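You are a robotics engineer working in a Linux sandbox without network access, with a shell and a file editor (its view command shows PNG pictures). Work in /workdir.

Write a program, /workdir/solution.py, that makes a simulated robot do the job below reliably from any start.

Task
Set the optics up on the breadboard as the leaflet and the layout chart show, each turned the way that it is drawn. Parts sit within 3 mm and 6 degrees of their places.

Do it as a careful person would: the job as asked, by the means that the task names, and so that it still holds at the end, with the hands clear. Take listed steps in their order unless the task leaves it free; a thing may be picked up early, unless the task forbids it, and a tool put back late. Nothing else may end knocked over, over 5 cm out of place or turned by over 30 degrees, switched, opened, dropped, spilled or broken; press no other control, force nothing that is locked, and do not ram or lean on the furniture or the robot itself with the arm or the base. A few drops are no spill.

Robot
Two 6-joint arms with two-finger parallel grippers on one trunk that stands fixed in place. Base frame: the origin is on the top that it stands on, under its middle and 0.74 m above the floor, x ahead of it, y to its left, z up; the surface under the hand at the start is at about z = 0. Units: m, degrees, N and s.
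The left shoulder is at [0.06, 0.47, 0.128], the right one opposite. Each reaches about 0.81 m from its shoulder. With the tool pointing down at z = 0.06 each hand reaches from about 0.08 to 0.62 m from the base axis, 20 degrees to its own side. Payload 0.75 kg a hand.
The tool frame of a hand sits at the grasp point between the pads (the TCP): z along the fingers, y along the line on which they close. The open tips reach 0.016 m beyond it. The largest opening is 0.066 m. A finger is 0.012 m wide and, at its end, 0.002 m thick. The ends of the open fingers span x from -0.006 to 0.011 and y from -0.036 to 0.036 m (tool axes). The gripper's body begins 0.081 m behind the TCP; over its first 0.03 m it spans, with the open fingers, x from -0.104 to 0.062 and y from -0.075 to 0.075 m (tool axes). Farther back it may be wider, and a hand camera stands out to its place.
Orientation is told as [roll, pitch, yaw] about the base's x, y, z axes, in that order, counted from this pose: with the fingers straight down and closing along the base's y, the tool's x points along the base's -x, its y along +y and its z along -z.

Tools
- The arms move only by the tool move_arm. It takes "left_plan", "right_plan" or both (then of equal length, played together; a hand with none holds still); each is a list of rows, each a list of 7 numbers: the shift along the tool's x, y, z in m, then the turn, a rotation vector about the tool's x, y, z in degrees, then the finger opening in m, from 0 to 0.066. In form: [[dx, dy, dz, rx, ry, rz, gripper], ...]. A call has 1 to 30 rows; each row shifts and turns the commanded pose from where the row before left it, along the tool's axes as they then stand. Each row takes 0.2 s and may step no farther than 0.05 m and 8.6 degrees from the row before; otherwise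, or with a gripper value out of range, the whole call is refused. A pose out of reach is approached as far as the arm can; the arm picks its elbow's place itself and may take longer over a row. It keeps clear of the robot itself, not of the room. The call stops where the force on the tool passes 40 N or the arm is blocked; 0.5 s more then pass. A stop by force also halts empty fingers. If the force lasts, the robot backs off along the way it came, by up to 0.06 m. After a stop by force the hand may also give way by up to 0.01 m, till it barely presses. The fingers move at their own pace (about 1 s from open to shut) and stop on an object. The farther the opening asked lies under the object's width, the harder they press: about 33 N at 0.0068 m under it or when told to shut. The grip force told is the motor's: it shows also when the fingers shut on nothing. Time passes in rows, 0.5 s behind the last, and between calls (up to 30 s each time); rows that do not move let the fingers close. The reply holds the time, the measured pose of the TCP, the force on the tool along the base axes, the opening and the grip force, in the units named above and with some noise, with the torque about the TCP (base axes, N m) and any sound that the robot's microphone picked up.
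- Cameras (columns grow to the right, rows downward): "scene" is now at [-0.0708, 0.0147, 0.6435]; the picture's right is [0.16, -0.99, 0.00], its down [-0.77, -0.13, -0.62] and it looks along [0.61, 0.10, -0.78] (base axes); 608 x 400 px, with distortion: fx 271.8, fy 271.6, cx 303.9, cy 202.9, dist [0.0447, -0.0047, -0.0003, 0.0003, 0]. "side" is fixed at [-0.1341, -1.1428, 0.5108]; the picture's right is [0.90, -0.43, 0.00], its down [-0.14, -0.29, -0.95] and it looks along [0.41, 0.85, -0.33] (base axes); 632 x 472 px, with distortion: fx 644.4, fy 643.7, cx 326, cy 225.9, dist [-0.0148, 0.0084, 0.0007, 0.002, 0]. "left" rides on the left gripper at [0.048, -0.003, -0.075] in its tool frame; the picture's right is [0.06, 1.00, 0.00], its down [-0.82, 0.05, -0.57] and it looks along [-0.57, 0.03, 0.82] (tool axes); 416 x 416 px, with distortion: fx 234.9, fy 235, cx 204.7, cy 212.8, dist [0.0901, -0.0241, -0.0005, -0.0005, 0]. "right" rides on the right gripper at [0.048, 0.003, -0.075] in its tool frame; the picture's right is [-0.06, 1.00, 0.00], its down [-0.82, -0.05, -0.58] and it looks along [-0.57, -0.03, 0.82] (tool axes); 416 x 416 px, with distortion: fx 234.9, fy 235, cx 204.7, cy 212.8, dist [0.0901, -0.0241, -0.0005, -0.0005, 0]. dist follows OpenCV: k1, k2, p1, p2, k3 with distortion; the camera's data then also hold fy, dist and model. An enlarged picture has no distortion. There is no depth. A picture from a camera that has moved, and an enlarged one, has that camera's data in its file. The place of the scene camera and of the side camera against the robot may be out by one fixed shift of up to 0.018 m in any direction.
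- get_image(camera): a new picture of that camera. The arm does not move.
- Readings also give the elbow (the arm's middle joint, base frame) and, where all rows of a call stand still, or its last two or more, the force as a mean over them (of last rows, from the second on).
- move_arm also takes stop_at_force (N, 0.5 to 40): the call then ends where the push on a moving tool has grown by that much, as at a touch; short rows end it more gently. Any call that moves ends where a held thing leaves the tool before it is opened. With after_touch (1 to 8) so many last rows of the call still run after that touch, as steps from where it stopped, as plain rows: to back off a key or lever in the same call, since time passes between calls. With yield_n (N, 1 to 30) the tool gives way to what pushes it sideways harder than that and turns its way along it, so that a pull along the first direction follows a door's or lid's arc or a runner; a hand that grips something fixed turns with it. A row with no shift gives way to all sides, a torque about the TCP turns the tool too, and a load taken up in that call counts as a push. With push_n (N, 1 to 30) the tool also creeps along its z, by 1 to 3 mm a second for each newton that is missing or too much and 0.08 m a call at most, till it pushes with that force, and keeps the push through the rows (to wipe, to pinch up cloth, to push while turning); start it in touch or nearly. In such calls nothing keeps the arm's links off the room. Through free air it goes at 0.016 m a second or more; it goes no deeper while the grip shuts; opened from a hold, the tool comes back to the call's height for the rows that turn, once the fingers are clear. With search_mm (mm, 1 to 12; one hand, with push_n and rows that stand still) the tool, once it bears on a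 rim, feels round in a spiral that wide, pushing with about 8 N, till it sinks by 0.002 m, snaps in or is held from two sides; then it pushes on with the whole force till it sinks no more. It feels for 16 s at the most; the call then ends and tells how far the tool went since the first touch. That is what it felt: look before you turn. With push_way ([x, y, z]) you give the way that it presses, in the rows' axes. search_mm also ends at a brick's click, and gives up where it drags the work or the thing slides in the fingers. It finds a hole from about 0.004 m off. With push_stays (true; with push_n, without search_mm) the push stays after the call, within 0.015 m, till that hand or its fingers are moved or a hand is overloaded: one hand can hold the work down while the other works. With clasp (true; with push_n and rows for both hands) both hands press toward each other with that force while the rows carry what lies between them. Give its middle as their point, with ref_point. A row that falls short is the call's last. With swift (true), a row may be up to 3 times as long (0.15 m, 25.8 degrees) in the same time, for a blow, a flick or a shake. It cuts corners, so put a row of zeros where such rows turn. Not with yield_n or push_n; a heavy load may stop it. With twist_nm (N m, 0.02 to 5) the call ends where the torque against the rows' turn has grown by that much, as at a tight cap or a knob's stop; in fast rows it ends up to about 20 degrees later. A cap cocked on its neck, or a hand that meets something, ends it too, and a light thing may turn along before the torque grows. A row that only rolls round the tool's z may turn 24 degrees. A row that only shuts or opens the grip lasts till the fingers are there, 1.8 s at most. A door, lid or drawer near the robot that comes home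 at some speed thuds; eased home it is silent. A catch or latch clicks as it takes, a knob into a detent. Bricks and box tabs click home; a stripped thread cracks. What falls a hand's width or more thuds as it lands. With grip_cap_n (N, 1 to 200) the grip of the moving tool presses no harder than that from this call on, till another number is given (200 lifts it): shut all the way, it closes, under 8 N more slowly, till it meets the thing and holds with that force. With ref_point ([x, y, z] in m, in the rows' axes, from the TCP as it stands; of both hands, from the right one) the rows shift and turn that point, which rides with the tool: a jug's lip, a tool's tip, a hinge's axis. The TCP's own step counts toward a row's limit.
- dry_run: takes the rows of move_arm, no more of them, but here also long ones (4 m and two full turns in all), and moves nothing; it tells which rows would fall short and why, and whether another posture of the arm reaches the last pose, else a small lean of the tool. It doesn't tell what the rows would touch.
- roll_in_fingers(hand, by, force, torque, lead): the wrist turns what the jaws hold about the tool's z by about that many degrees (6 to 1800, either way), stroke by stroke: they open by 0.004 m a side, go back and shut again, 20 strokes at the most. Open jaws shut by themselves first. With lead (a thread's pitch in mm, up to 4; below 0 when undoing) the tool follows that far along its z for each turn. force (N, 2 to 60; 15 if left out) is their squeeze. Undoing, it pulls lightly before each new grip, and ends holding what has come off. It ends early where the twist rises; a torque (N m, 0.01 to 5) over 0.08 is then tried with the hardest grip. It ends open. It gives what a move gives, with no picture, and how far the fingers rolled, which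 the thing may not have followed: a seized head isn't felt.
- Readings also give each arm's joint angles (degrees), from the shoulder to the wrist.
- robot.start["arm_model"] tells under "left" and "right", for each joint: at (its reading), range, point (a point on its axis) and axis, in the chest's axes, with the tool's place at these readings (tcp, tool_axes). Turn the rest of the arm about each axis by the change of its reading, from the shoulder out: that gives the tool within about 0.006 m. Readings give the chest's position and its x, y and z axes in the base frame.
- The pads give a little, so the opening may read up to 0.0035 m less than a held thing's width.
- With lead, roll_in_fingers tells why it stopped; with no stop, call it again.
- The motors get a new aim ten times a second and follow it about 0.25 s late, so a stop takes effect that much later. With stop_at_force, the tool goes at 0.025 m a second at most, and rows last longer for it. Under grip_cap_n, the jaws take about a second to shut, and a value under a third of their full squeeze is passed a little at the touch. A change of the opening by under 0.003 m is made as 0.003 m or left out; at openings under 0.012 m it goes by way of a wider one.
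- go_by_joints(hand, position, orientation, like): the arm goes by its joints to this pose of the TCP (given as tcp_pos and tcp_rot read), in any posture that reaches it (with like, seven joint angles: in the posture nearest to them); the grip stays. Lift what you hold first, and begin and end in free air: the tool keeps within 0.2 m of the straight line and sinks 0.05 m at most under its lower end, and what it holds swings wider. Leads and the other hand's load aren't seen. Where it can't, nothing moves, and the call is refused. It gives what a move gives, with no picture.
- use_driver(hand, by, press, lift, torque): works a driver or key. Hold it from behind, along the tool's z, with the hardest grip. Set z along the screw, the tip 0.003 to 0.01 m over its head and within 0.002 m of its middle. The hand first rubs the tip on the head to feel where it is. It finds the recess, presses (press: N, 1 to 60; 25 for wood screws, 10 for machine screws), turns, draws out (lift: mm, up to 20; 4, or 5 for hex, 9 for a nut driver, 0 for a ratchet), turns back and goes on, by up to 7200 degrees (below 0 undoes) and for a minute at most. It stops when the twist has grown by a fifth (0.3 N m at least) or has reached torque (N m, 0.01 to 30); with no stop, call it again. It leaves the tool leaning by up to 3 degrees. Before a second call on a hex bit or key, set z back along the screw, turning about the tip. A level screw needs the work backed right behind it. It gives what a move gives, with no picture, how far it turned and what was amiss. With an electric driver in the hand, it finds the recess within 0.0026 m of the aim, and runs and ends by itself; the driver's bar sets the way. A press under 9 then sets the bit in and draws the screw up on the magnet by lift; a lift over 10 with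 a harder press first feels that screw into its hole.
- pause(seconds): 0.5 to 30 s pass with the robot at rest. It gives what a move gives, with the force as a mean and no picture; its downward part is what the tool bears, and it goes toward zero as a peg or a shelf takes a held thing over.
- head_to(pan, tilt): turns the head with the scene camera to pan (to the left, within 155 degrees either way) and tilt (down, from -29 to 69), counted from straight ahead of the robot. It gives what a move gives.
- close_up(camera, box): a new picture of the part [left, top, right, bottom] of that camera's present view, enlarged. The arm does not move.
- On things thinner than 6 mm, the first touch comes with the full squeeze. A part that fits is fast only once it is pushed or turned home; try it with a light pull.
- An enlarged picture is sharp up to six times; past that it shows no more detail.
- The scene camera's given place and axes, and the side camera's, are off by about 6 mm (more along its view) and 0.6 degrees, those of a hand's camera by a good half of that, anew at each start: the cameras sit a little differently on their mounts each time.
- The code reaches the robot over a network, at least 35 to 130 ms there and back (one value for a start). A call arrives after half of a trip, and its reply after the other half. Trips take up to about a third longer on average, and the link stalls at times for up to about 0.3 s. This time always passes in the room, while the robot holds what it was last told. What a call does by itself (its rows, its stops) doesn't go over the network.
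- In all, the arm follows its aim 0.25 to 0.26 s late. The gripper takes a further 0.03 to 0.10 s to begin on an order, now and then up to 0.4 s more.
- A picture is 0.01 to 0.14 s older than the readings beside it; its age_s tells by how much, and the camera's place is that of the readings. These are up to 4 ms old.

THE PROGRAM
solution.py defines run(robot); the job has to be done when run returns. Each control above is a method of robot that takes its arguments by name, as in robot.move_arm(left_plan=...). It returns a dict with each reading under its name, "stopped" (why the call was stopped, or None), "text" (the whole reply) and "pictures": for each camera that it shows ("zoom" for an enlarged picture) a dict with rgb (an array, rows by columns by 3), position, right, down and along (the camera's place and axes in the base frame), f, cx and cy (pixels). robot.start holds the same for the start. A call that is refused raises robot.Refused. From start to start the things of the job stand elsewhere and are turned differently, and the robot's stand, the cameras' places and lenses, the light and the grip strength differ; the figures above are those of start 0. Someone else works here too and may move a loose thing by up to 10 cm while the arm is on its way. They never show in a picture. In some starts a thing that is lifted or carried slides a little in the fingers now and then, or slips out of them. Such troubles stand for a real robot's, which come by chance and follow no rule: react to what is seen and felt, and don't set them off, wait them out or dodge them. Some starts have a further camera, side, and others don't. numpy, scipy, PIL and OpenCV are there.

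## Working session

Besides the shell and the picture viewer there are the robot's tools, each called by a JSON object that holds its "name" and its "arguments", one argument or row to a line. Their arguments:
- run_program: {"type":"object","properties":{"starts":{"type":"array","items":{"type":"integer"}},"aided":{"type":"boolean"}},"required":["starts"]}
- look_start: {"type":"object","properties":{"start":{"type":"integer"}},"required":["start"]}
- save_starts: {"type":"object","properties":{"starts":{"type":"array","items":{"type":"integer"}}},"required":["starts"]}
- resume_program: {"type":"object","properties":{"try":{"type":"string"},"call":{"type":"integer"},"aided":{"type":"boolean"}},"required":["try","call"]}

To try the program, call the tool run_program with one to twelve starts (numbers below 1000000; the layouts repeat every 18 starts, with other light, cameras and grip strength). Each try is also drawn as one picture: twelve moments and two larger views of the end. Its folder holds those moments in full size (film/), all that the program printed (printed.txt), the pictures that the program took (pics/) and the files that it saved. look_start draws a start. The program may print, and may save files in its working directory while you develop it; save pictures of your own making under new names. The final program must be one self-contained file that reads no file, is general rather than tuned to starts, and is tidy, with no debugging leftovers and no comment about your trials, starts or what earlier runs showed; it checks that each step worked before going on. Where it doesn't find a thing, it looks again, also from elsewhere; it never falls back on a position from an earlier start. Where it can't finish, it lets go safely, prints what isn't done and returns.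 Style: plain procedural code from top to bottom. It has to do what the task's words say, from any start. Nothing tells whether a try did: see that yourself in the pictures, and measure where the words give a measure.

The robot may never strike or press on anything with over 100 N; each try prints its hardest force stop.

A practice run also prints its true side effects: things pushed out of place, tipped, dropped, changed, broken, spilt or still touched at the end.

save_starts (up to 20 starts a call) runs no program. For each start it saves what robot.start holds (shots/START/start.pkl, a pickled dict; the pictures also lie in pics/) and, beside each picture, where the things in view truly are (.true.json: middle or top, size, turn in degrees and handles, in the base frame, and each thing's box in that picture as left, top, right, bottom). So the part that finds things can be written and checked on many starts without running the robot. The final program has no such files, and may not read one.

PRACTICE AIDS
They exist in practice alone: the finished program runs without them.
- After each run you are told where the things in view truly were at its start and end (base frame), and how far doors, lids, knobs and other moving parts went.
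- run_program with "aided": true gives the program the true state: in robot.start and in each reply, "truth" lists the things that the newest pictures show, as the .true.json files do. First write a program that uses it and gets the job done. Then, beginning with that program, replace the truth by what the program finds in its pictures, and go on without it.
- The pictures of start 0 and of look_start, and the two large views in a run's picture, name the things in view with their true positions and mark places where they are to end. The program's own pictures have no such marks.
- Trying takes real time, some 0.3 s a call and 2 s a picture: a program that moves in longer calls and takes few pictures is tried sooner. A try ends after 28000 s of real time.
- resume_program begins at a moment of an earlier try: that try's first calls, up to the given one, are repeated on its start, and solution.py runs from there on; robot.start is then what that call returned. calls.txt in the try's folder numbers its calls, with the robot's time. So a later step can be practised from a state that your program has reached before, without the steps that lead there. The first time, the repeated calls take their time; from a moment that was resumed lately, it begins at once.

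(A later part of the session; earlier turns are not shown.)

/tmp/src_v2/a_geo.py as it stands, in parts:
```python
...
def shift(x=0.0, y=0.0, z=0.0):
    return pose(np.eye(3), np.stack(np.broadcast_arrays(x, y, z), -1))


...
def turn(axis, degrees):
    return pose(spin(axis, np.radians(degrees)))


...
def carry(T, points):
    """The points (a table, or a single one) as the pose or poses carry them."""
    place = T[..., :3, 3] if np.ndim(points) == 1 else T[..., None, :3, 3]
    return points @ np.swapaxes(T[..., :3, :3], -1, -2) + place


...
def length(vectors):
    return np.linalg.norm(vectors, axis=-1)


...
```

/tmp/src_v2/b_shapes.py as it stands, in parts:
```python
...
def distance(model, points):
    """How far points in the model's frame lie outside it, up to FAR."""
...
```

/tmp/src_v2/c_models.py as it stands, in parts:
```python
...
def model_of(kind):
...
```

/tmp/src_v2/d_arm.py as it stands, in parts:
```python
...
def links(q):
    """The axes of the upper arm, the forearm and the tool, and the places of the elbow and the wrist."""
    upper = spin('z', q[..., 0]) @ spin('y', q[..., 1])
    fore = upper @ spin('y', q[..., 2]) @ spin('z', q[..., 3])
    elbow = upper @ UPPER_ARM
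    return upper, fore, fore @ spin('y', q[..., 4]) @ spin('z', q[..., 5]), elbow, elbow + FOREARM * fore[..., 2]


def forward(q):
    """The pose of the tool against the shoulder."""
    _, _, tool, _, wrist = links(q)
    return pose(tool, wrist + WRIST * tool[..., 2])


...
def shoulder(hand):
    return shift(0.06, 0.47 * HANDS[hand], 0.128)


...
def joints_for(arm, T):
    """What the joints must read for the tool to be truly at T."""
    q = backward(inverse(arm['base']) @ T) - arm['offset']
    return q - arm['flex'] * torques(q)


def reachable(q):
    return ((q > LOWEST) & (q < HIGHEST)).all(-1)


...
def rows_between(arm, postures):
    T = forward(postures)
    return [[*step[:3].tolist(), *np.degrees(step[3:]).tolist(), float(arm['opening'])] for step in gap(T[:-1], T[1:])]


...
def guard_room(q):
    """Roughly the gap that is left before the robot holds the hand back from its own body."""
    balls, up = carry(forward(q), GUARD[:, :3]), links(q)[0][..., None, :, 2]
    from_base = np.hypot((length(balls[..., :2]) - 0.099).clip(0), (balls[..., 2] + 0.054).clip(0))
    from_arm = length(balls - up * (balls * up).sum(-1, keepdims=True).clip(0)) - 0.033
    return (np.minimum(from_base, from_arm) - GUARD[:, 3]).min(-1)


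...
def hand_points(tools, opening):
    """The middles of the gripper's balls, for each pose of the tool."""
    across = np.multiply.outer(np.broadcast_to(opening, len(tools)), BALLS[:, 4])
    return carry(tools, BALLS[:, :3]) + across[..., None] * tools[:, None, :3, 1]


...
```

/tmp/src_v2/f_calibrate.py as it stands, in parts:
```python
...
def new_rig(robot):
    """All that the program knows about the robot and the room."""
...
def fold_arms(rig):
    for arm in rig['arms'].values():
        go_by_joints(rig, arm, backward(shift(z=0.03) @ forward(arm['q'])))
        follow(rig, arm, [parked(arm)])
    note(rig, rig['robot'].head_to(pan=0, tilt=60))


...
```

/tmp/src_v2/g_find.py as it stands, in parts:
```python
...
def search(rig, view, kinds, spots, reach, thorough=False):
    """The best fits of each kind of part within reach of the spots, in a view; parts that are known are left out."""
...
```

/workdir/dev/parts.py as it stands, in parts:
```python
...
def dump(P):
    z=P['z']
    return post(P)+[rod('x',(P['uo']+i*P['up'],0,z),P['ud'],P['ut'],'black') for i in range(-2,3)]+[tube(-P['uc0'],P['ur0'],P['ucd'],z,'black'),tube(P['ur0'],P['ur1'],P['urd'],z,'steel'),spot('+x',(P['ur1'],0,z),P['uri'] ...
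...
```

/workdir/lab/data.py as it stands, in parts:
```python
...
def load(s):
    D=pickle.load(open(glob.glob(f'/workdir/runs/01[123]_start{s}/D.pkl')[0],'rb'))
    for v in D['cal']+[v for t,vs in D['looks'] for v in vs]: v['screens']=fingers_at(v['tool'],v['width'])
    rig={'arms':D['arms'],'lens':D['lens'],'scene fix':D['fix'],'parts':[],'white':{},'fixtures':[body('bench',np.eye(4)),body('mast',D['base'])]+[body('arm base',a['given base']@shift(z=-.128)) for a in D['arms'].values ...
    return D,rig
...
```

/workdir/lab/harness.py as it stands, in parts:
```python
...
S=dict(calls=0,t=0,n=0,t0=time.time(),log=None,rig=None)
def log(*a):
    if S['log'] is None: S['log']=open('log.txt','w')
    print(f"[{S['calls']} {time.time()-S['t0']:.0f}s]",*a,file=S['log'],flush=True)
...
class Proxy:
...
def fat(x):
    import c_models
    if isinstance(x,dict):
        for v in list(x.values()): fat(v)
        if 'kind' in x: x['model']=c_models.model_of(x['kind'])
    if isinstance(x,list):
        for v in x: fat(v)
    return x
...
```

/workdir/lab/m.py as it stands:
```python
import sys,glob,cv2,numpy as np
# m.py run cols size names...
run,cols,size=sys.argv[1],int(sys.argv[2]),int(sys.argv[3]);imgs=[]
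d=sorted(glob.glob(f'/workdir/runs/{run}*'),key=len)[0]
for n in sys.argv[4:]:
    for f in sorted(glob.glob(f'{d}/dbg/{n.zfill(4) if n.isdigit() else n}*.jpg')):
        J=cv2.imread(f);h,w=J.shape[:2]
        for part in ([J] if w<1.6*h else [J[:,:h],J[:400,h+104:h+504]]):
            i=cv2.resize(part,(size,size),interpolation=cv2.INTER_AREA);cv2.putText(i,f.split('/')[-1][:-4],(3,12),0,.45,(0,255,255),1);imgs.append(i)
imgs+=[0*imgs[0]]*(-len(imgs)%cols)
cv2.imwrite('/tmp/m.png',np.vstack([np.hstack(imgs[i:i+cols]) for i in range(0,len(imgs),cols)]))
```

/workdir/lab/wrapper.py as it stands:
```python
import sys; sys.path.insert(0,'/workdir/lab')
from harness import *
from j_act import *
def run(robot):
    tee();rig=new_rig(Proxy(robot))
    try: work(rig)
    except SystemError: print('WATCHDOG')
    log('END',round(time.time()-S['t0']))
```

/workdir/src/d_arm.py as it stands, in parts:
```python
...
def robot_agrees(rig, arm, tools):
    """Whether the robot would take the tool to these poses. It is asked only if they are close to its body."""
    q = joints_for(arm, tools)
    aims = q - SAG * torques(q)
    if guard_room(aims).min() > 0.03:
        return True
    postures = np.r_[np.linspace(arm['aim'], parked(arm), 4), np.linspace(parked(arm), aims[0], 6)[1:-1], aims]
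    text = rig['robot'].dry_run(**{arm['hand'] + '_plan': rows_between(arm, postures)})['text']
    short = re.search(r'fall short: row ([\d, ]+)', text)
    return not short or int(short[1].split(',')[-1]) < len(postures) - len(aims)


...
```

```bash
cd /workdir; awk -F'[][ ]' '$2>=311 && $2<=640' runs/024_start2/log.txt | grep -v "exam shield\|sink" | cut -c1-170 | head -60; echo; awk -F'[][ ]' '$2>=503 && $2<=735' runs/024_start5/log.txt | grep -v "exam shield" | cut -c1-150 | awk '/sink/{n++; if(n%5)next} {print}' | head -70
```

```text
[311 429s] MOVE iris right cost 2.4/1 w37 tilt 30>30 from [ 136.9 -296.3    1. ] up1.00 to [100. -40.  20.] up1.00
[314 430s] look iris share 0.68 score 218
[316 431s] glide [ 1.  -0.4  0.1  0.2  0.1  0.2]
[318 431s] look iris share 0.69 score 213
[319 432s] glide [ 0.3 -1.1 -0.5  0.1  0.2 -0.1]
[322 432s] settled [-0.7  0.1  0.1 -0.2  0.2 -0.5]
[323 433s] shut 0.0
[327 435s] grip iris share 0.25 score -2 [-18.1  -3.1  -4.1  -2.7  19.4   0.2] [0. 0. 0. 0. 0. 0.] 120
[327 436s] CARRY iris right cost 4.1/2 w34 tilt 11>11 from [ 136.3 -295.6    0.4] up1.00 to [   0. -100.   20.] up1.00
[330 439s] bench bench share 0.59 score 0 [0.5 0.3 0.6 0.  0.  0. ]
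[331 439s] afar 0.67 [-0.1 -0.2 -0. ]
[331 441s] grip iris share 0.66 score 297 [ 18.5   4.1  -6.8   3.6 -18.1  -0.3] [0. 0. 0. 0. 0. 0.] 380
[332 441s] glide [-5.7  5.  -1.4 -0.  -0.3  0.2]
[334 442s] bench bench share 0.62 score 0 [1.1 0.5 0.5 0.  0.  0. ]
[335 442s] afar 0.62 [-0.1 -0.2 -0. ]
[335 443s] grip iris share 0.59 score 216 [ 0.1  0.5 -0.4  0.5 -0.5  0.4] [0. 0. 0. 0. 0. 0.] 14
[341 445s] down [-0.5 -0.2  0.8  0.1 -0.3  0.1]
[347 447s] look iris share 0.69 score 174
[347 447s] placed [  0.7  -1.2   1.4   0.4  -0.  178.9]
[347 447s] SNAP
[464 578s] MOVE iris left cost 2.1/1 w37 tilt 15>15 from [  1.1 -99.1  21.4] up1.00 to [100. -40.  20.] up1.00
[467 580s] look iris share 0.76 score 202
[469 580s] glide [-0.8  0.5 -2.3 -0.1 -0.4 -0.1]
[471 581s] look iris share 0.70 score 182
[472 581s] glide [-1.1  2.4 -4.1 -0.1 -0.3  0. ]
[479 583s] settled [-2.1  0.5 -2.2 -0.  -0.7 -0.2]
[480 583s] shut -0.0003
[484 585s] grip iris share 0.74 score 188 [-0.5  0.4 -0.2  0.   0.1 -0. ] [-0.2  0.1 -0.   0.   0.2 -0.1] -2
[484 585s] CARRY iris left cost 2.1/1 w37 tilt 16>16 from [   0.4 -100.6   21.5] up1.00 to [100. -40.  20.] up1.00
[487 586s] bench bench share 0.58 score 0 [ 1.9 -2.6  2.5  0.   0.   0. ]
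[488 587s] afar 0.66 [-0.1  0.   0. ]
[488 587s] grip iris share 0.75 score 243 [-0.3  3.  -1.1  2.8  0.2 -1.1] [0. 0. 0. 0. 0. 0.] 107
[489 588s] glide [ 0.3 -0.9  0.3  0.1  0.  -0.2]
[491 589s] bench bench share 0.38 score 0 [ 2.3 -0.8  2.8  0.   0.   0. ]
[492 589s] afar 0.70 [-0.5 -0.2  0.5]
[492 589s] grip iris share 0.74 score 185 [ 0.1 -0.1 -0.  -0.  -0.1 -0. ] [ 0.1 -0.   0.  -0.  -0.1  0.1] -1
[502 594s] down [-0.8 -6.6 -8.4 -1.4  1.  -0.2]
[508 596s] look iris share 0.73 score 198
[508 596s] placed [   3.5    3.2    3.     0.6   -0.  -178.7]
[508 596s] SNAP
[595 683s] MOVE iris right cost 2.4/1 w37 tilt 30>30 from [103.2 -43.5  23. ] up1.00 to [100. -40.  20.] up1.00
[598 684s] look iris share 0.71 score 199
[600 685s] glide [ 0.5 -0.1 -0.8 -0.1  0.   0. ]
[602 686s] look iris share 0.74 score 212
[603 686s] glide [-0.1 -1.3 -2.8  0.2 -0.1  0.1]
[604 687s] settled [ 0.6 -0.7  0.2 -0.  -0.1  0.2]
[605 687s] shut -0.0003
[609 689s] grip iris share 0.73 score 207 [ 0.4  0.8  0.3  0.3 -0.  -0. ] [-0.2  0.2 -0.1  0.2  0.5 -1. ] -7
[609 689s] CARRY iris right cost 2.2/1 w37 tilt 30>30 from [100.3 -39.5  21.3] up1.00 to [100. -40.  20.] up1.00
[612 690s] bench bench share 0.69 score 0 [-0.1  0.4  0.7  0.   0.   0. ]
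[613 691s] afar 0.65 [-0.2  0.  -0.1]
[613 691s] grip iris share 0.70 score 266 [-0.2  0.3 -0.2  0.2  0.6 -0.9] [0. 0. 0. 0. 0. 0.] 19
[614 692s] glide [-0.4  2.6 -7.2  0.4  0.6  0.2]
[616 693s] bench bench share 0.58 score 0 [0.  0.5 0.3 0.  0.  0. ]
[617 693s] afar 0.70 [-0.3 -0.2  0.4]
[617 694s] grip iris share 0.71 score 280 [ 0.1  0.  -0.  -0.  -0.  -0. ] [ 0.1  0.  -0.   0.  -0.  -0.2] 1
[627 697s] down [ 0.6  0.1  0.9  0.  -0.2  0.2]
[633 699s] look iris share 0.74 score 212
[633 699s] placed [   0.4   -0.6    1.3    0.4    0.1 -178.4]
[633 699s] SNAP

[503 618s] MOVE iris right cost 2.4/1 w37 tilt 30>30 from [ 166.7 -197.9   -0.4] up1.00 to [100. -40.  20.] up1.00
[506 620s] look iris share 0.66 score 215
[508 621s] glide [ 0.3 -0.5 -0.9 -0.   0.3  0. ]
[510 622s] look iris share 0.64 score 208
[511 622s] glide [-1.7 -1.8 -2.1  0.3 -0.4  0.1]
[512 622s] settled [ 0.4  0.1  1.5 -0.4  0.1  0.3]
[513 623s] shut -0.0001
[517 625s] grip iris share 0.74 score 230 [-0.2  0.2 -0.2 -0.4  0.  -0. ] [-0.  -0.2 -0.2 -0.2  0.2 -0.5] 1
[517 625s] CARRY iris right cost 2.2/1 w37 tilt 30>30 from [ 166.3 -198.3    0.7] up1.00 to [100. -40.  20.] up1.00
[520 627s] bench bench share 0.69 score 0 [ 0.2 -0.2  0.4  0.   0.   0. ]
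[521 628s] afar 0.67 [-0.3 -0.  -0. ]
[521 628s] grip iris share 0.69 score 241 [-0.2 -0.  -0.2 -0.2  0.4  0.8] [0. 0. 0. 0. 0. 0.] 14
[522 629s] glide [-0.9  0.5 -7.3  0.3  0.6  0.3]
[524 630s] bench bench share 0.60 score 0 [-0.  -0.2  0.6  0.   0.   0. ]
[525 630s] afar 0.71 [-0.1 -0.  -0.2]
[525 630s] grip iris share 0.68 score 255 [ 0.1  0.1 -0.1  0.1 -0.1 -0. ] [ 0.1  0.  -0.1  0.  -0.1  0.2] 5
[529 632s] sink -2.5 0.9 [-0.02, -0.2] 12
[535 636s] bench bench share 0.66 score 0 [-0.1 -0.2  0.4  0.   0.   0. ]
[536 636s] afar 0.69 [-0.1 -0.  -0. ]
[536 637s] grip iris share 0.71 score 231 [-0.1 -0.1  0.2 -0.1 -0.  -0.5] [0. 0. 0. 0. 0. 0.] 5
[537 637s] glide [-1.   0.9 -4.7  0.3  0.5 -0.1]
[539 638s] bench bench share 0.62 score 0 [ 0.  -0.1  0.3  0.   0.   0. ]
[540 639s] afar 0.69 [ 0.1 -0.1 -0.1]
[540 639s] grip iris share 0.71 score 268 [ 0.1  0.2 -0.2  0.1  0.1 -0.8] [0. 0. 0. 0. 0. 0.] 12
[541 640s] sink 4.8 2.2 [0.02, -0.49] 0
[546 642s] sink 5.1 1.3 [-0.21, 0.2] 0
[551 644s] sink -0.7 1.1 [0.25, 0.02] 5
[559 647s] bench bench share 0.67 score 0 [ 0.1 -0.3  0.4  0.   0.   0. ]
[560 647s] afar 0.68 [-0.3 -0.2  0.1]
[560 648s] grip iris share 0.72 score 242 [-0.1 -0.1 -0.  -0.1 -0.  -0. ] [-0.  -0.   0.1 -0.  -0.  -0.1] -5
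[561 648s] glide [-0.5  0.6 -5.5  0.1  0.7  0.1]
[563 649s] bench bench share 0.58 score 0 [ 0.3 -0.3  0.5  0.   0.   0. ]
[564 649s] afar 0.69 [-0.1 -0.  -0.1]
[564 650s] grip iris share 0.70 score 264 [ 0.1  0.  -0.1 -0.  -0.   0. ] [ 0.1 -0.  -0.2 -0.   0.1  0.7] -5
[564 650s] sink 4.0 1.4 [-0.23, -0.21] 0
[569 651s] sink 0.1 2.3 [0.51, -0.1] 2
[574 653s] sink 1.7 1.7 [-0.09, 0.36] 11
[579 655s] PRINT Setback: the iris does not go in.
[580 657s] CARRY iris right cost 4.6/2 w37 tilt 31>30 from [ 166.3 -198.3    0.7] up1.00 to [ -55. -170.   20.] up1.00
[583 660s] bench bench share 0.63 score 0 [0.  0.2 0.1 0.  0.  0. ]
[584 660s] afar 0.67 [-0.  -0.2 -0.2]
[584 660s] grip iris share 0.70 score 363 [ 0.2 -0.1 -0.4 -0.1  0.1 -0.2] [0. 0. 0. 0. 0. 0.] 13
[585 661s] glide [-0.  -0.  -0.5 -0.3  0.2 -0.2]
[587 662s] bench bench share 0.61 score 0 [-0.2  0.2  0.2  0.   0.   0. ]
[588 662s] afar 0.68 [-0.  -0.2 -0.1]
[588 663s] grip iris share 0.70 score 380 [ 0.1  0.   0.2  0.  -0.2 -0.3] [0. 0. 0. 0. 0. 0.] 10
[588 663s] sink 7.4 0.6 [0.05, -0.12] 0
[593 665s] sink -1.4 0.5 [-0.13, 0.03] 3
[595 665s] down [-0.5  0.3  0.2  0.2  0.1  0.3]
[601 668s] look iris share 0.73 score 199
[601 668s] placed [-0.4 -0.5  1.2 -0.1 -0.1  1.2]
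[601 668s] SNAP
[730 794s] MOVE iris left cost 2.4/1 w37 tilt 30>30 from [ -54.4 -170.1   21.2] up1.00 to [100. -40.  20.] up1.00
[733 797s] look iris share 0.66 score 191
[735 797s] glide [ 0.1 -0.8 -1.3  0.1 -0.3  0.2]
```

```bash
cd /workdir; awk -F'[][ ]' '$2>=525 && $2<=579' runs/024_start5/log.txt | grep sink | cut -c1-60 | paste - - ; python lab/m.py 024_start2 3 500 0318 0327 0331_g 0508 0492_g; python - <<'E'
import sys; sys.path.insert(0,'/workdir/lab')
from ds import *
f=open('/workdir/runs/024_start2/raw.pkl','rb')
while True:
    try: c,hand,before,aims,q,pace,held=pickle.load(f)
    except EOFError: break
    if 322<=c<=328 or 485<=c<=508: print(c,hand,np.degrees(aims[-1]).round(1).tolist(),np.degrees(q-aims[-1]).round(2).tolist(),held)
E
```

```text
[525 630s] sink 1.2 0.9 [0.12, -0.16] 0	[526 631s] sink 1.4 0.3 [0.07, -0.04] 4
[527 632s] sink -2.5 0.4 [-0.09, -0.02] 7	[528 632s] sink -2.6 0.7 [-0.03, -0.16] 10
[529 632s] sink -2.5 0.9 [-0.02, -0.2] 12	[530 633s] sink -2.0 1.5 [0.04, -0.32] 14
[531 634s] sink -1.7 1.0 [0.02, -0.23] 15	[532 634s] sink 0.4 0.4 [0.0, -0.09] 16
[540 639s] sink 4.5 1.9 [0.03, -0.41] 0	[541 640s] sink 4.8 2.2 [0.02, -0.49] 0
[542 640s] sink 5.1 1.6 [-0.31, 0.2] 0	[543 640s] sink 3.1 1.7 [-0.09, 0.36] 0
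[544 641s] sink 3.9 2.6 [0.12, -0.55] 0	[545 641s] sink 5.2 1.9 [0.16, 0.38] 0
[546 642s] sink 5.1 1.3 [-0.21, 0.2] 0	[547 642s] sink 3.2 0.8 [-0.14, 0.13] 0
[548 643s] sink -0.8 2.7 [0.08, -0.59] 0	[549 643s] sink -0.5 1.0 [0.22, -0.08] 2
[550 643s] sink -0.6 1.2 [0.27, -0.0] 3	[551 644s] sink -0.7 1.1 [0.25, 0.02] 5
[552 644s] sink -1.5 1.2 [0.13, -0.24] 6	[553 645s] sink -0.9 1.5 [-0.32, -0.1] 8
[554 645s] sink -0.9 1.4 [-0.31, -0.09] 9	[555 645s] sink -0.7 1.3 [-0.29, 0.04] 10
[564 650s] sink 4.0 1.4 [-0.23, -0.21] 0	[565 650s] sink 3.3 1.0 [-0.2, -0.11] 0
[566 650s] sink 1.6 2.6 [-0.16, -0.53] 0	[567 651s] sink 2.0 0.3 [-0.07, 0.02] 2
[568 651s] sink 2.0 1.7 [-0.02, 0.38] 2	[569 651s] sink 0.1 2.3 [0.51, -0.1] 2
[570 652s] sink 0.5 1.6 [0.1, -0.34] 3	[571 652s] sink 0.8 0.8 [0.1, -0.15] 5
[572 652s] sink 1.6 1.7 [0.11, 0.34] 8	[573 653s] sink 1.2 1.3 [-0.26, -0.12] 10
[574 653s] sink 1.7 1.7 [-0.09, 0.36] 11	[575 654s] sink 0.8 0.4 [-0.01, 0.08] 12
[576 654s] sink 0.7 0.3 [0.02, 0.06] 14	[577 654s] sink 0.6 0.3 [0.04, 0.05] 15
[578 655s] sink 0.5 0.3 [0.04, 0.05] 17	
322 right [19.4, 16.5, 102.8, 30.9, 37.8, -50.9] [-0.22, 0.55, 0.63, 0.12, 0.02, 0.07] None
323 right [19.4, 16.5, 102.8, 30.9, 37.8, -50.9] [-0.19, 0.64, 0.59, -0.31, -0.0, 0.01] None
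324 right [19.2, 14.1, 101.0, 29.0, 40.4, -48.4] [-0.01, 1.82, 0.81, -0.24, 0.33, -0.17] iris
325 right [19.2, 12.7, 99.4, 27.5, 43.1, -46.5] [-0.06, 1.93, 1.16, 0.25, -0.01, -0.55] iris
328 right [55.0, 41.0, 39.8, -2.8, 106.8, 136.9] [-0.28, 0.38, 1.34, 0.15, -0.62, -0.43] iris
485 left [-45.9, 50.6, 23.0, -11.8, 89.8, 38.9] [0.31, 0.05, 2.6, 0.31, -0.69, 0.0] iris
489 left [-45.4, 53.5, 21.8, -13.8, 89.6, 37.2] [-0.17, 0.44, 1.72, 0.27, -0.27, 0.49] iris
493 left [-45.4, 53.5, 21.8, -13.4, 89.7, 37.2] [-0.15, 1.23, 0.44, -0.07, 0.42, 0.28] iris
494 left [-45.4, 53.9, 21.8, -13.1, 89.6, 37.2] [-0.12, 1.61, 0.17, -0.22, 0.13, 0.13] iris
495 left [-45.4, 53.9, 21.8, -13.0, 89.9, 37.2] [-0.13, 1.35, 1.23, -0.3, -1.01, 0.02] iris
496 left [-45.4, 53.9, 21.8, -12.8, 90.4, 37.2] [-0.16, 1.57, 0.23, -0.26, -0.04, -0.02] iris
497 left [-45.4, 54.2, 21.8, -12.8, 90.2, 37.2] [-0.13, 0.46, 1.82, -0.35, -0.81, 0.1] iris
498 left [-45.4, 54.2, 21.8, -12.7, 90.1, 37.2] [-0.13, 1.22, 0.06, -0.1, 0.53, 0.44] iris
499 left [-45.4, 54.2, 21.8, -12.9, 89.8, 37.2] [-0.1, 3.03, -3.58, 0.04, 2.44, -0.04] iris
500 left [-45.4, 54.2, 21.8, -13.2, 89.9, 37.2] [-0.1, 2.25, -1.82, 0.16, 0.86, -0.27] iris
501 left [-45.4, 54.2, 21.8, -13.3, 90.3, 37.2] [-0.08, 1.85, -0.08, 0.06, -0.32, -0.34] iris
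502 left [-45.2, 49.1, 35.0, -13.8, 80.7, 40.1] [-0.39, 2.86, -0.4, -0.04, 1.37, -0.76] iris
503 left [-45.6, 50.7, 34.0, -14.0, 81.9, 39.3] [0.13, 0.39, 0.47, 0.21, -0.76, 0.22] iris
504 left [-45.6, 50.7, 34.0, -14.0, 81.9, 39.3] [0.13, 0.63, 1.02, 0.19, -0.52, 0.17] None
505 left [-44.1, 51.5, 22.7, -14.3, 92.6, 37.8] [-0.32, 0.65, 1.23, 0.25, 0.09, 0.17] None
506 left [-44.1, 51.5, 22.7, -14.3, 92.6, 37.8] [-0.29, 0.75, 1.01, 0.1, 0.08, 0.27] None
```

View /tmp/m.png

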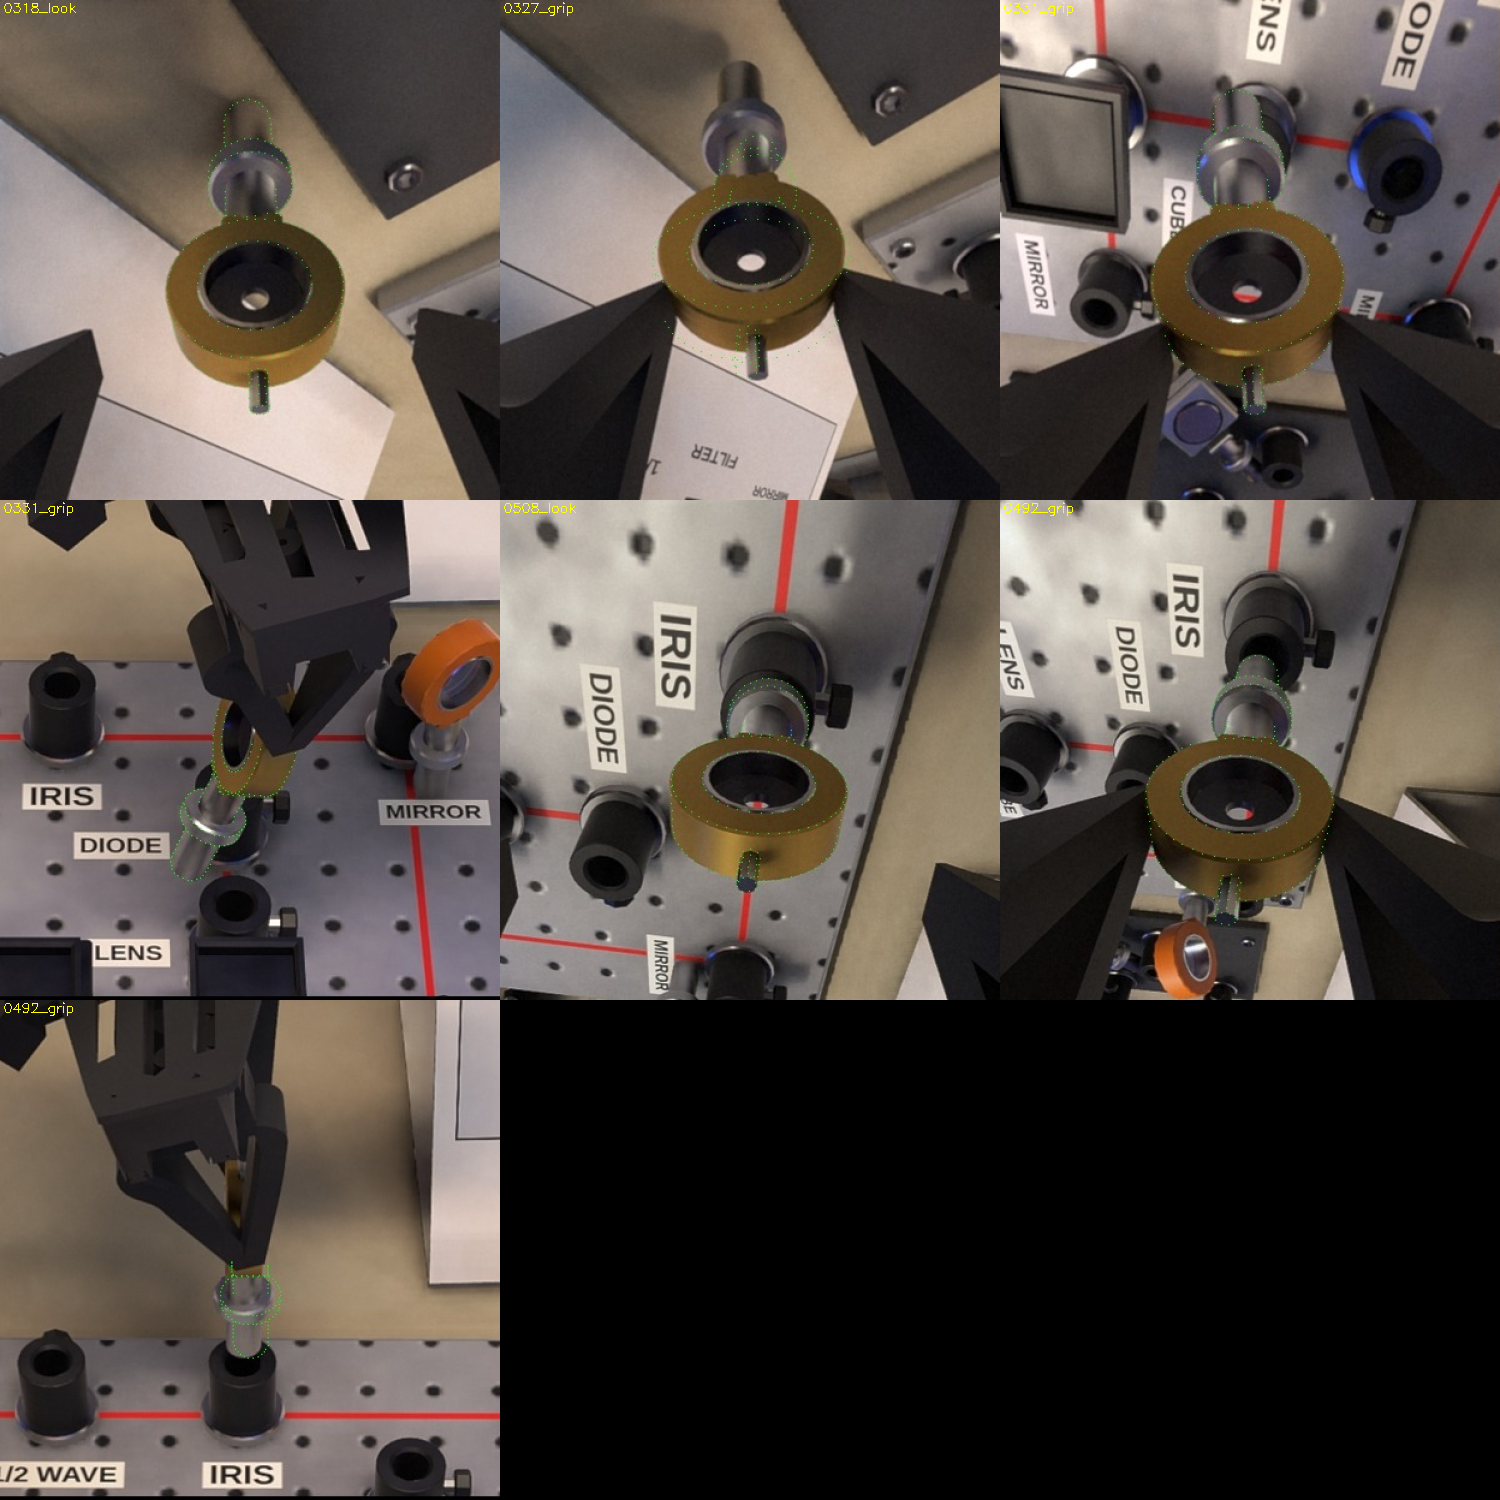

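```bash
cd /workdir/lab; cat > /tmp/t.py <<'E'
import sys; sys.path.insert(0,'/workdir/lab')
from ds import *
rows=[];B=[]
for d in glob.glob('/workdir/runs/02[024]_*'):
    if not os.path.exists(d+'/raw.pkl'): continue
    f=open(d+'/raw.pkl','rb');Q={}
    while True:
        try: c,hand,before,aims,q,pace,held=pickle.load(f)
        except EOFError: break
        Q[c]=q
        da=np.degrees(aims[-1]-before[1])
        if len(aims)==2 and abs(da[2])<1e-6 and abs(da[1])<1e-6:
            dz=(forward(q)-forward(before[0]))[2,3]
            rows.append((np.degrees(q[2]),np.degrees(q-before[0])[2],dz*1e3,held is not None))
    for l in open(d+'/log.txt'):
        m=re.match(r'\[(\d+) .*bench bench share (\S+) score 0 \[(.*)\]',l)
        if m:
            c=int(m[1])
            while c not in Q:c-=1
            B.append((np.degrees(Q[c][2]),length(np.array(m[3].split(),float)[:3])))
r=np.array(rows);B=np.array(B)
for a,b in zip((0,28,35,42,50,60,75,100),(28,35,42,50,60,75,100,170)):
    k=(r[:,0]>=a)&(r[:,0]<b);j=(B[:,0]>=a)&(B[:,0]<b)
    print(a,b,k.sum(),'dq2 rms',np.sqrt((r[k,1]**2).mean()).round(2),'dz rms',np.sqrt((r[k,2]**2).mean()).round(2),'drift n',j.sum(),np.percentile(B[j,1],[50,90,100]).round(1) if j.any() else '')
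E
python /tmp/t.py; cat jam.py
```

```text
0 28 9 dq2 rms 2.12 dz rms 2.31 drift n 5 [2.3 3.9 4.1]
28 35 20 dq2 rms 0.47 dz rms 1.83 drift n 30 [1.1 3.2 3.3]
35 42 130 dq2 rms 0.39 dz rms 1.28 drift n 71 [0.9 2.  3.3]
42 50 391 dq2 rms 0.24 dz rms 0.86 drift n 140 [0.7 1.5 2.5]
50 60 245 dq2 rms 0.22 dz rms 1.03 drift n 103 [0.6 1.1 1.3]
60 75 239 dq2 rms 0.13 dz rms 0.89 drift n 107 [0.6 1.  1.3]
75 100 292 dq2 rms 0.11 dz rms 0.7 drift n 130 [0.6 1.6 2.9]
100 170 206 dq2 rms 0.1 dz rms 0.76 drift n 70 [0.6 1.2 1.6]
import sys,glob,re,cv2,numpy as np
imgs=[]
for run in sys.argv[1:]:
  for d in sorted(glob.glob(f'/workdir/runs/{run}*')):
    L=open(d+'/log.txt').read().split('\n'); seen=set(); mv=None
    for i,l in enumerate(L):
        if 'MOVE' in l: mv=i
        if 'does not go in' in l and mv not in seen:
            seen.add(mv); g=[int(re.match(r'\[(\d+)',x)[1]) for x in L[mv:i] if '] grip ' in x]
            print(d[-10:],re.sub(' +',' ',L[mv])[:130],g)
            for n in (g[0],g[2],g[-1]):
                f=glob.glob(f'{d}/dbg/{n:04d}_grip.jpg')[0]; im=cv2.imread(f); cv2.putText(im,d[-7:]+' %d'%n,(3,12),0,.45,(0,255,255),1); imgs.append(cv2.resize(im,(280,280),interpolation=cv2.INTER_AREA))
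imgs+=[0*imgs[0]]*(-len(imgs)%6)
cv2.imwrite('/tmp/m.png',np.vstack([np.hstack(imgs[i:i+6]) for i in range(0,len(imgs),6)]))
```

```bash
cd /workdir; cat > solution.py <<'E'
import sys; sys.path.insert(0,'/workdir/lab')
from harness import *
from j_act import *
def run(robot):
    rig=new_rig(Proxy(robot));fold_arms(rig);R=np.random.default_rng(1);out=[]
    while len(out)<260:
        arm=rig['arms'][R.choice(['left','right'])]
        az=R.uniform(0,360);tilt=R.uniform(0,62);roll=R.uniform(0,360)
        T=turn('z',az)@turn('y',tilt)@turn('z',roll)@DOWN
        a=np.radians(R.uniform(-30,110))*HANDS[arm['hand']];z=R.uniform(.02,.25)
        w=-T[:3,2]*.13
        r=np.linspace(.27,.06,22)
        tools=shift(r*np.cos(a)-w[0],r*np.sin(a)-w[1],z)@T
        q=joints_for(arm,tools)
        if not reachable(q).all() or guard_room(q).min()<.03: continue
        post=np.r_[np.linspace(arm['aim'],q[0],9)[:-1],q]
        text=robot.dry_run(**{arm['hand']+'_plan':rows_between(arm,post)})['text']
        out.append((arm['hand'],post,text))
    pickle.dump(out,open('probe.pkl','wb'));print(out[0][2][:900])
E
```

```text
(no output)
```

{"name": "run_program", "arguments": {
  "starts": [5],
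  "aided": true
}}

```text
start 5: the program ran to its end; ended at 23 s after 265 calls; force stops 0; side effects: none; picture: runs/025_start5/film.png
truly, at the start (base frame, m): fibre collimator middle [0.245, -0.104, 0.052], turned 54.0 degrees; half-wave plate middle [0.327, 0.251, 0.053], turned 165.0 degrees; brass iris middle [0.526, -0.148, 0.045], turned -40.0 degrees; silver mirror middle [0.508, -0.003, 0.026], turned 114.0 degrees; silver mirror middle [0.425, -0.125, 0.029], turned 169.0 degrees; silver mirror middle [0.188, 0.303, 0.016], turned -125.0 degrees; quarter-wave plate middle [0.199, -0.292, 0.041], turned 162.0 degrees; focusing lens middle [0.425, 0.478, 0.041], turned -128.0 degrees; red photodiode middle [0.376, 0.545, 0.047], turned 32.0 degrees; beam dump middle [0.518, -0.28, 0.039], turned 125.0 degrees; optical isolator middle [0.573, -0.473, 0.013], turned -8.0 degrees; splitter cube middle [0.203, 0.411, 0.015], turned 118.0 degrees; vapour cell middle [0.167, -0.343, 0.014], turned 174.0 degrees; magnetic shield middle [0.057, 0.297, 0.017], turned 21.0 degrees; filter block middle [0.279, -0.44, 0.018], turned 167.0 degrees; leaflet middle [0.618, 0.278, 0.133], turned -88.0 degrees
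truly, at the end (base frame, m): fibre collimator middle [0.245, -0.104, 0.052], turned 54.0 degrees; half-wave plate middle [0.327, 0.251, 0.053], turned 165.0 degrees; brass iris middle [0.526, -0.148, 0.045], turned -40.0 degrees; silver mirror middle [0.508, -0.003, 0.026], turned 114.0 degrees; silver mirror middle [0.425, -0.125, 0.029], turned 169.0 degrees; silver mirror middle [0.188, 0.303, 0.016], turned -125.0 degrees; quarter-wave plate middle [0.199, -0.292, 0.041], turned 162.0 degrees; focusing lens middle [0.425, 0.478, 0.041], turned -128.0 degrees; red photodiode middle [0.376, 0.545, 0.047], turned 32.0 degrees; beam dump middle [0.518, -0.28, 0.039], turned 125.0 degrees; optical isolator middle [0.573, -0.473, 0.013], turned -8.0 degrees; splitter cube middle [0.203, 0.411, 0.015], turned 118.0 degrees; vapour cell middle [0.167, -0.343, 0.014], turned 174.0 degrees; magnetic shield middle [0.057, 0.297, 0.017], turned 21.0 degrees; filter block middle [0.279, -0.44, 0.018], turned 167.0 degrees; leaflet middle [0.618, 0.278, 0.133], turned -88.0 degrees
left hand would fall short: row 29 (row 29: the arm would meet the robot's body; short by 0.009 m and 0.0 degrees; no clear posture reaches the last pose from here)
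```

```bash
cd /workdir/lab; cp wrapper.py ../solution.py; cat > /tmp/t.py <<'E'
import sys; sys.path.insert(0,'/workdir/lab')
from ds import *
P=pickle.load(open('/workdir/runs/025_start5/probe.pkl','rb'));A=[];Bq=[];Z=[]
print(Counter(re.sub(r'[\d.]+|row [\d, ]+','',t)[:140] for _,_,t in P).most_common(6))
for hand,post,text in P:
    m=re.search(r'fall short: row ([\d, ]+)',text)
    if not m: continue
    rows=[int(x) for x in m[1].split(',')];n=rows[-1]
    while n-1 in rows: n-=1
    if n<11 or rows[-1]!=29 or "robot's body" not in text: continue
    q=(post[n-1]+post[n])/2;S=shoulder(hand);T=S@forward(q)
    _,_,_,elbow,wrist=links(q)
    extra=np.array([carry(T,np.array([0,0,-z])) for z in (.11,.14,.17,.2)]+[carry(S,wrist+s*(elbow-wrist)) for s in (.15,.3,.5)])
    A.append(np.r_[carry(T,GUARD[:,:3]),extra])
A=np.array(A);print(len(A))
def f(p,show=False):
    r=np.r_[GUARD[:,3],p[4:]]
    d1=np.hypot(A[...,0]-p[0],A[...,1])-p[1]
    d2=np.hypot((np.hypot(A[...,0],A[...,1])-p[2]).clip(0),(A[...,2]-p[3]).clip(0))
    d=np.minimum(d1,d2)-r
    if show: print(Counter(d.argmin(1)),(d2<d1)[np.arange(len(d)),d.argmin(1)].sum())
    return np.r_[d.min(1),.02*(p-p0)]
p0=np.r_[-.02,.05,.06,.05,[.04]*7]
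s=least_squares(f,p0,loss='soft_l1',f_scale=.003);print(s.x*1e3);r=f(s.x,True)[:len(A)]*1e3;print(np.percentile(r,[0,5,25,50,75,95,100]))
E
python /tmp/t.py
```

```text
[('every row is in reach', 103), ("right hand would fall short: (: the arm would meet the robot's body; short by  m and  degrees; no clear posture reaches the last pose from h", 81), ("left hand would fall short: (: the arm would meet the robot's body; short by  m and  degrees; no clear posture reaches the last pose from he", 75), ("right hand would fall short: (: the arm would meet the robot's body; short by  m and  degrees; another posture of the arm reaches the last p", 1)]
157
[-35.9   4.4  23.   87.4  40.   57.3  40.   38.9  40.   40.   40. ]
Counter({np.int64(6): 40, np.int64(5): 22, np.int64(2): 21, np.int64(3): 18, np.int64(1): 15, np.int64(4): 13, np.int64(0): 13, np.int64(9): 7, np.int64(7): 5, np.int64(11): 3}) 65
[-33.3 -13.9  -5.1   0.4   4.9  14.3  21. ]
```

```bash
cd /workdir/lab; cat > /tmp/t3.py <<'E'
import sys; sys.path.insert(0,'/workdir/lab')
from ds import *
P=pickle.load(open('/workdir/runs/025_start5/probe.pkl','rb'));rows=[]
for hand,post,text in P:
    m=re.search(r'fall short: row ([\d, ]+)',text)
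    if not m: continue
    rr=[int(x) for x in m[1].split(',')];n=rr[-1]
    while n-1 in rr: n-=1
    if n<11 or rr[-1]!=29: continue
    q=(post[n-1]+post[n])/2;T=shoulder(hand)@forward(q)
    pts=hand_points(T[None],.066)[0];a=distance(model_of('mast'),pts)-BALLS[:,3];i=a.argmin()
    rows.append((a[i]*1e3,*BALLS[i,:3]*1e3,*pts[i]*1e3))
r=np.array(rows);print(np.percentile(r[:,0],[0,5,25,50,75,95,100]));print(r[np.argsort(-r[:,0])[:14]])
d='/workdir/runs/024_start5';f=open(d+'/raw.pkl','rb');R={}
while True:
    try: c,hand,before,aims,q,pace,held=pickle.load(f)
    except EOFError: break
    R[c]=(hand,q)
rig=harness.fat(pickle.load(open(f'{d}/snap2794.pkl','rb')));arm=rig['arms']['left']
for q in (arm['q'],joints_for(arm,arm['failures'][-1])):
    T=shoulder('left')@forward(q);pts=hand_points(T[None],.06)[0];a=distance(model_of('mast'),pts)-BALLS[:,3];i=a.argmin()
    print(np.degrees(q),T[:3,3]*1e3,a[i]*1e3,BALLS[i]*1e3,pts[i]*1e3,guard_room(q),np.degrees(arm['offset']))
print(arm['base'][:3,3]*1e3,rig['fixtures'][2]['T'][:3,3]*1e3,rig['arms']['right']['base'][:3,3]*1e3,rig['fixtures'][3]['T'][:3,3]*1e3)
E
python /tmp/t3.py
```

```text
[-61.4 -56.1 -41.  -32.9 -24.1  -4.7   7.3]
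[[   7.3  -91.    -8.  -122.    56.     2.2  108.1]
 [   6.4    7.5   -0.9   15.5   37.3  -43.4   32. ]
 [   6.2   -1.1   -0.9   15.5   51.3  -24.6   37.6]
 [   3.9    8.1    5.9   -2.    57.9   -2.2   52.5]
 [  -0.7   -5.1   -5.9   -2.    53.3   -1.7   66. ]
 [  -2.9   -2.4   -2.3   11.    18.2  -21.   104.8]
 [  -3.9  -11.    14.   -31.     0.9   46.5  127.5]
 [  -4.    -1.1   -0.9   15.5   35.6  -21.7   66.9]
 [  -4.9   18.5  -16.5  -56.    50.3  -27.7   66.1]
 [  -5.2    7.5    0.9   15.5  -30.2   39.3   21.8]
 [  -7.2   51.     0.   -80.   -32.9  -54.3  116.9]
 [  -7.6   21.   -64.   -91.    32.4   -3.   111.6]
 [  -7.8  -11.    14.   -31.    48.2  -19.9   64.6]
 [  -8.1  -18.5  -16.5  -56.    -8.8   53.4   70.7]]
[-114.1   18.9  126.3   74.8   57.  -142.5] [64.7 84.  31.8] 2.296728104352951 [ -15.5  -15.5  -43.    11.5 -500. ] [20.3 60.4 72.1] 0.16623146044347492 [ 0.1  0.  -0.1 -1.9  0.8  3.4]
[-111.6   20.5  126.    76.8   55.1 -142.8] [76.1 78.1 22.2] -0.7014529407024378 [-21. -64. -91.  15.   0.] [-7.6 58.  95.9] 0.17216217872846212 [ 0.1  0.  -0.1 -1.9  0.8  3.4]
[-296.9  422.1  129. ] [-317.6  414.4    0. ] [-294.7 -520.9  128.2] [-314.3 -525.6    0. ]
```

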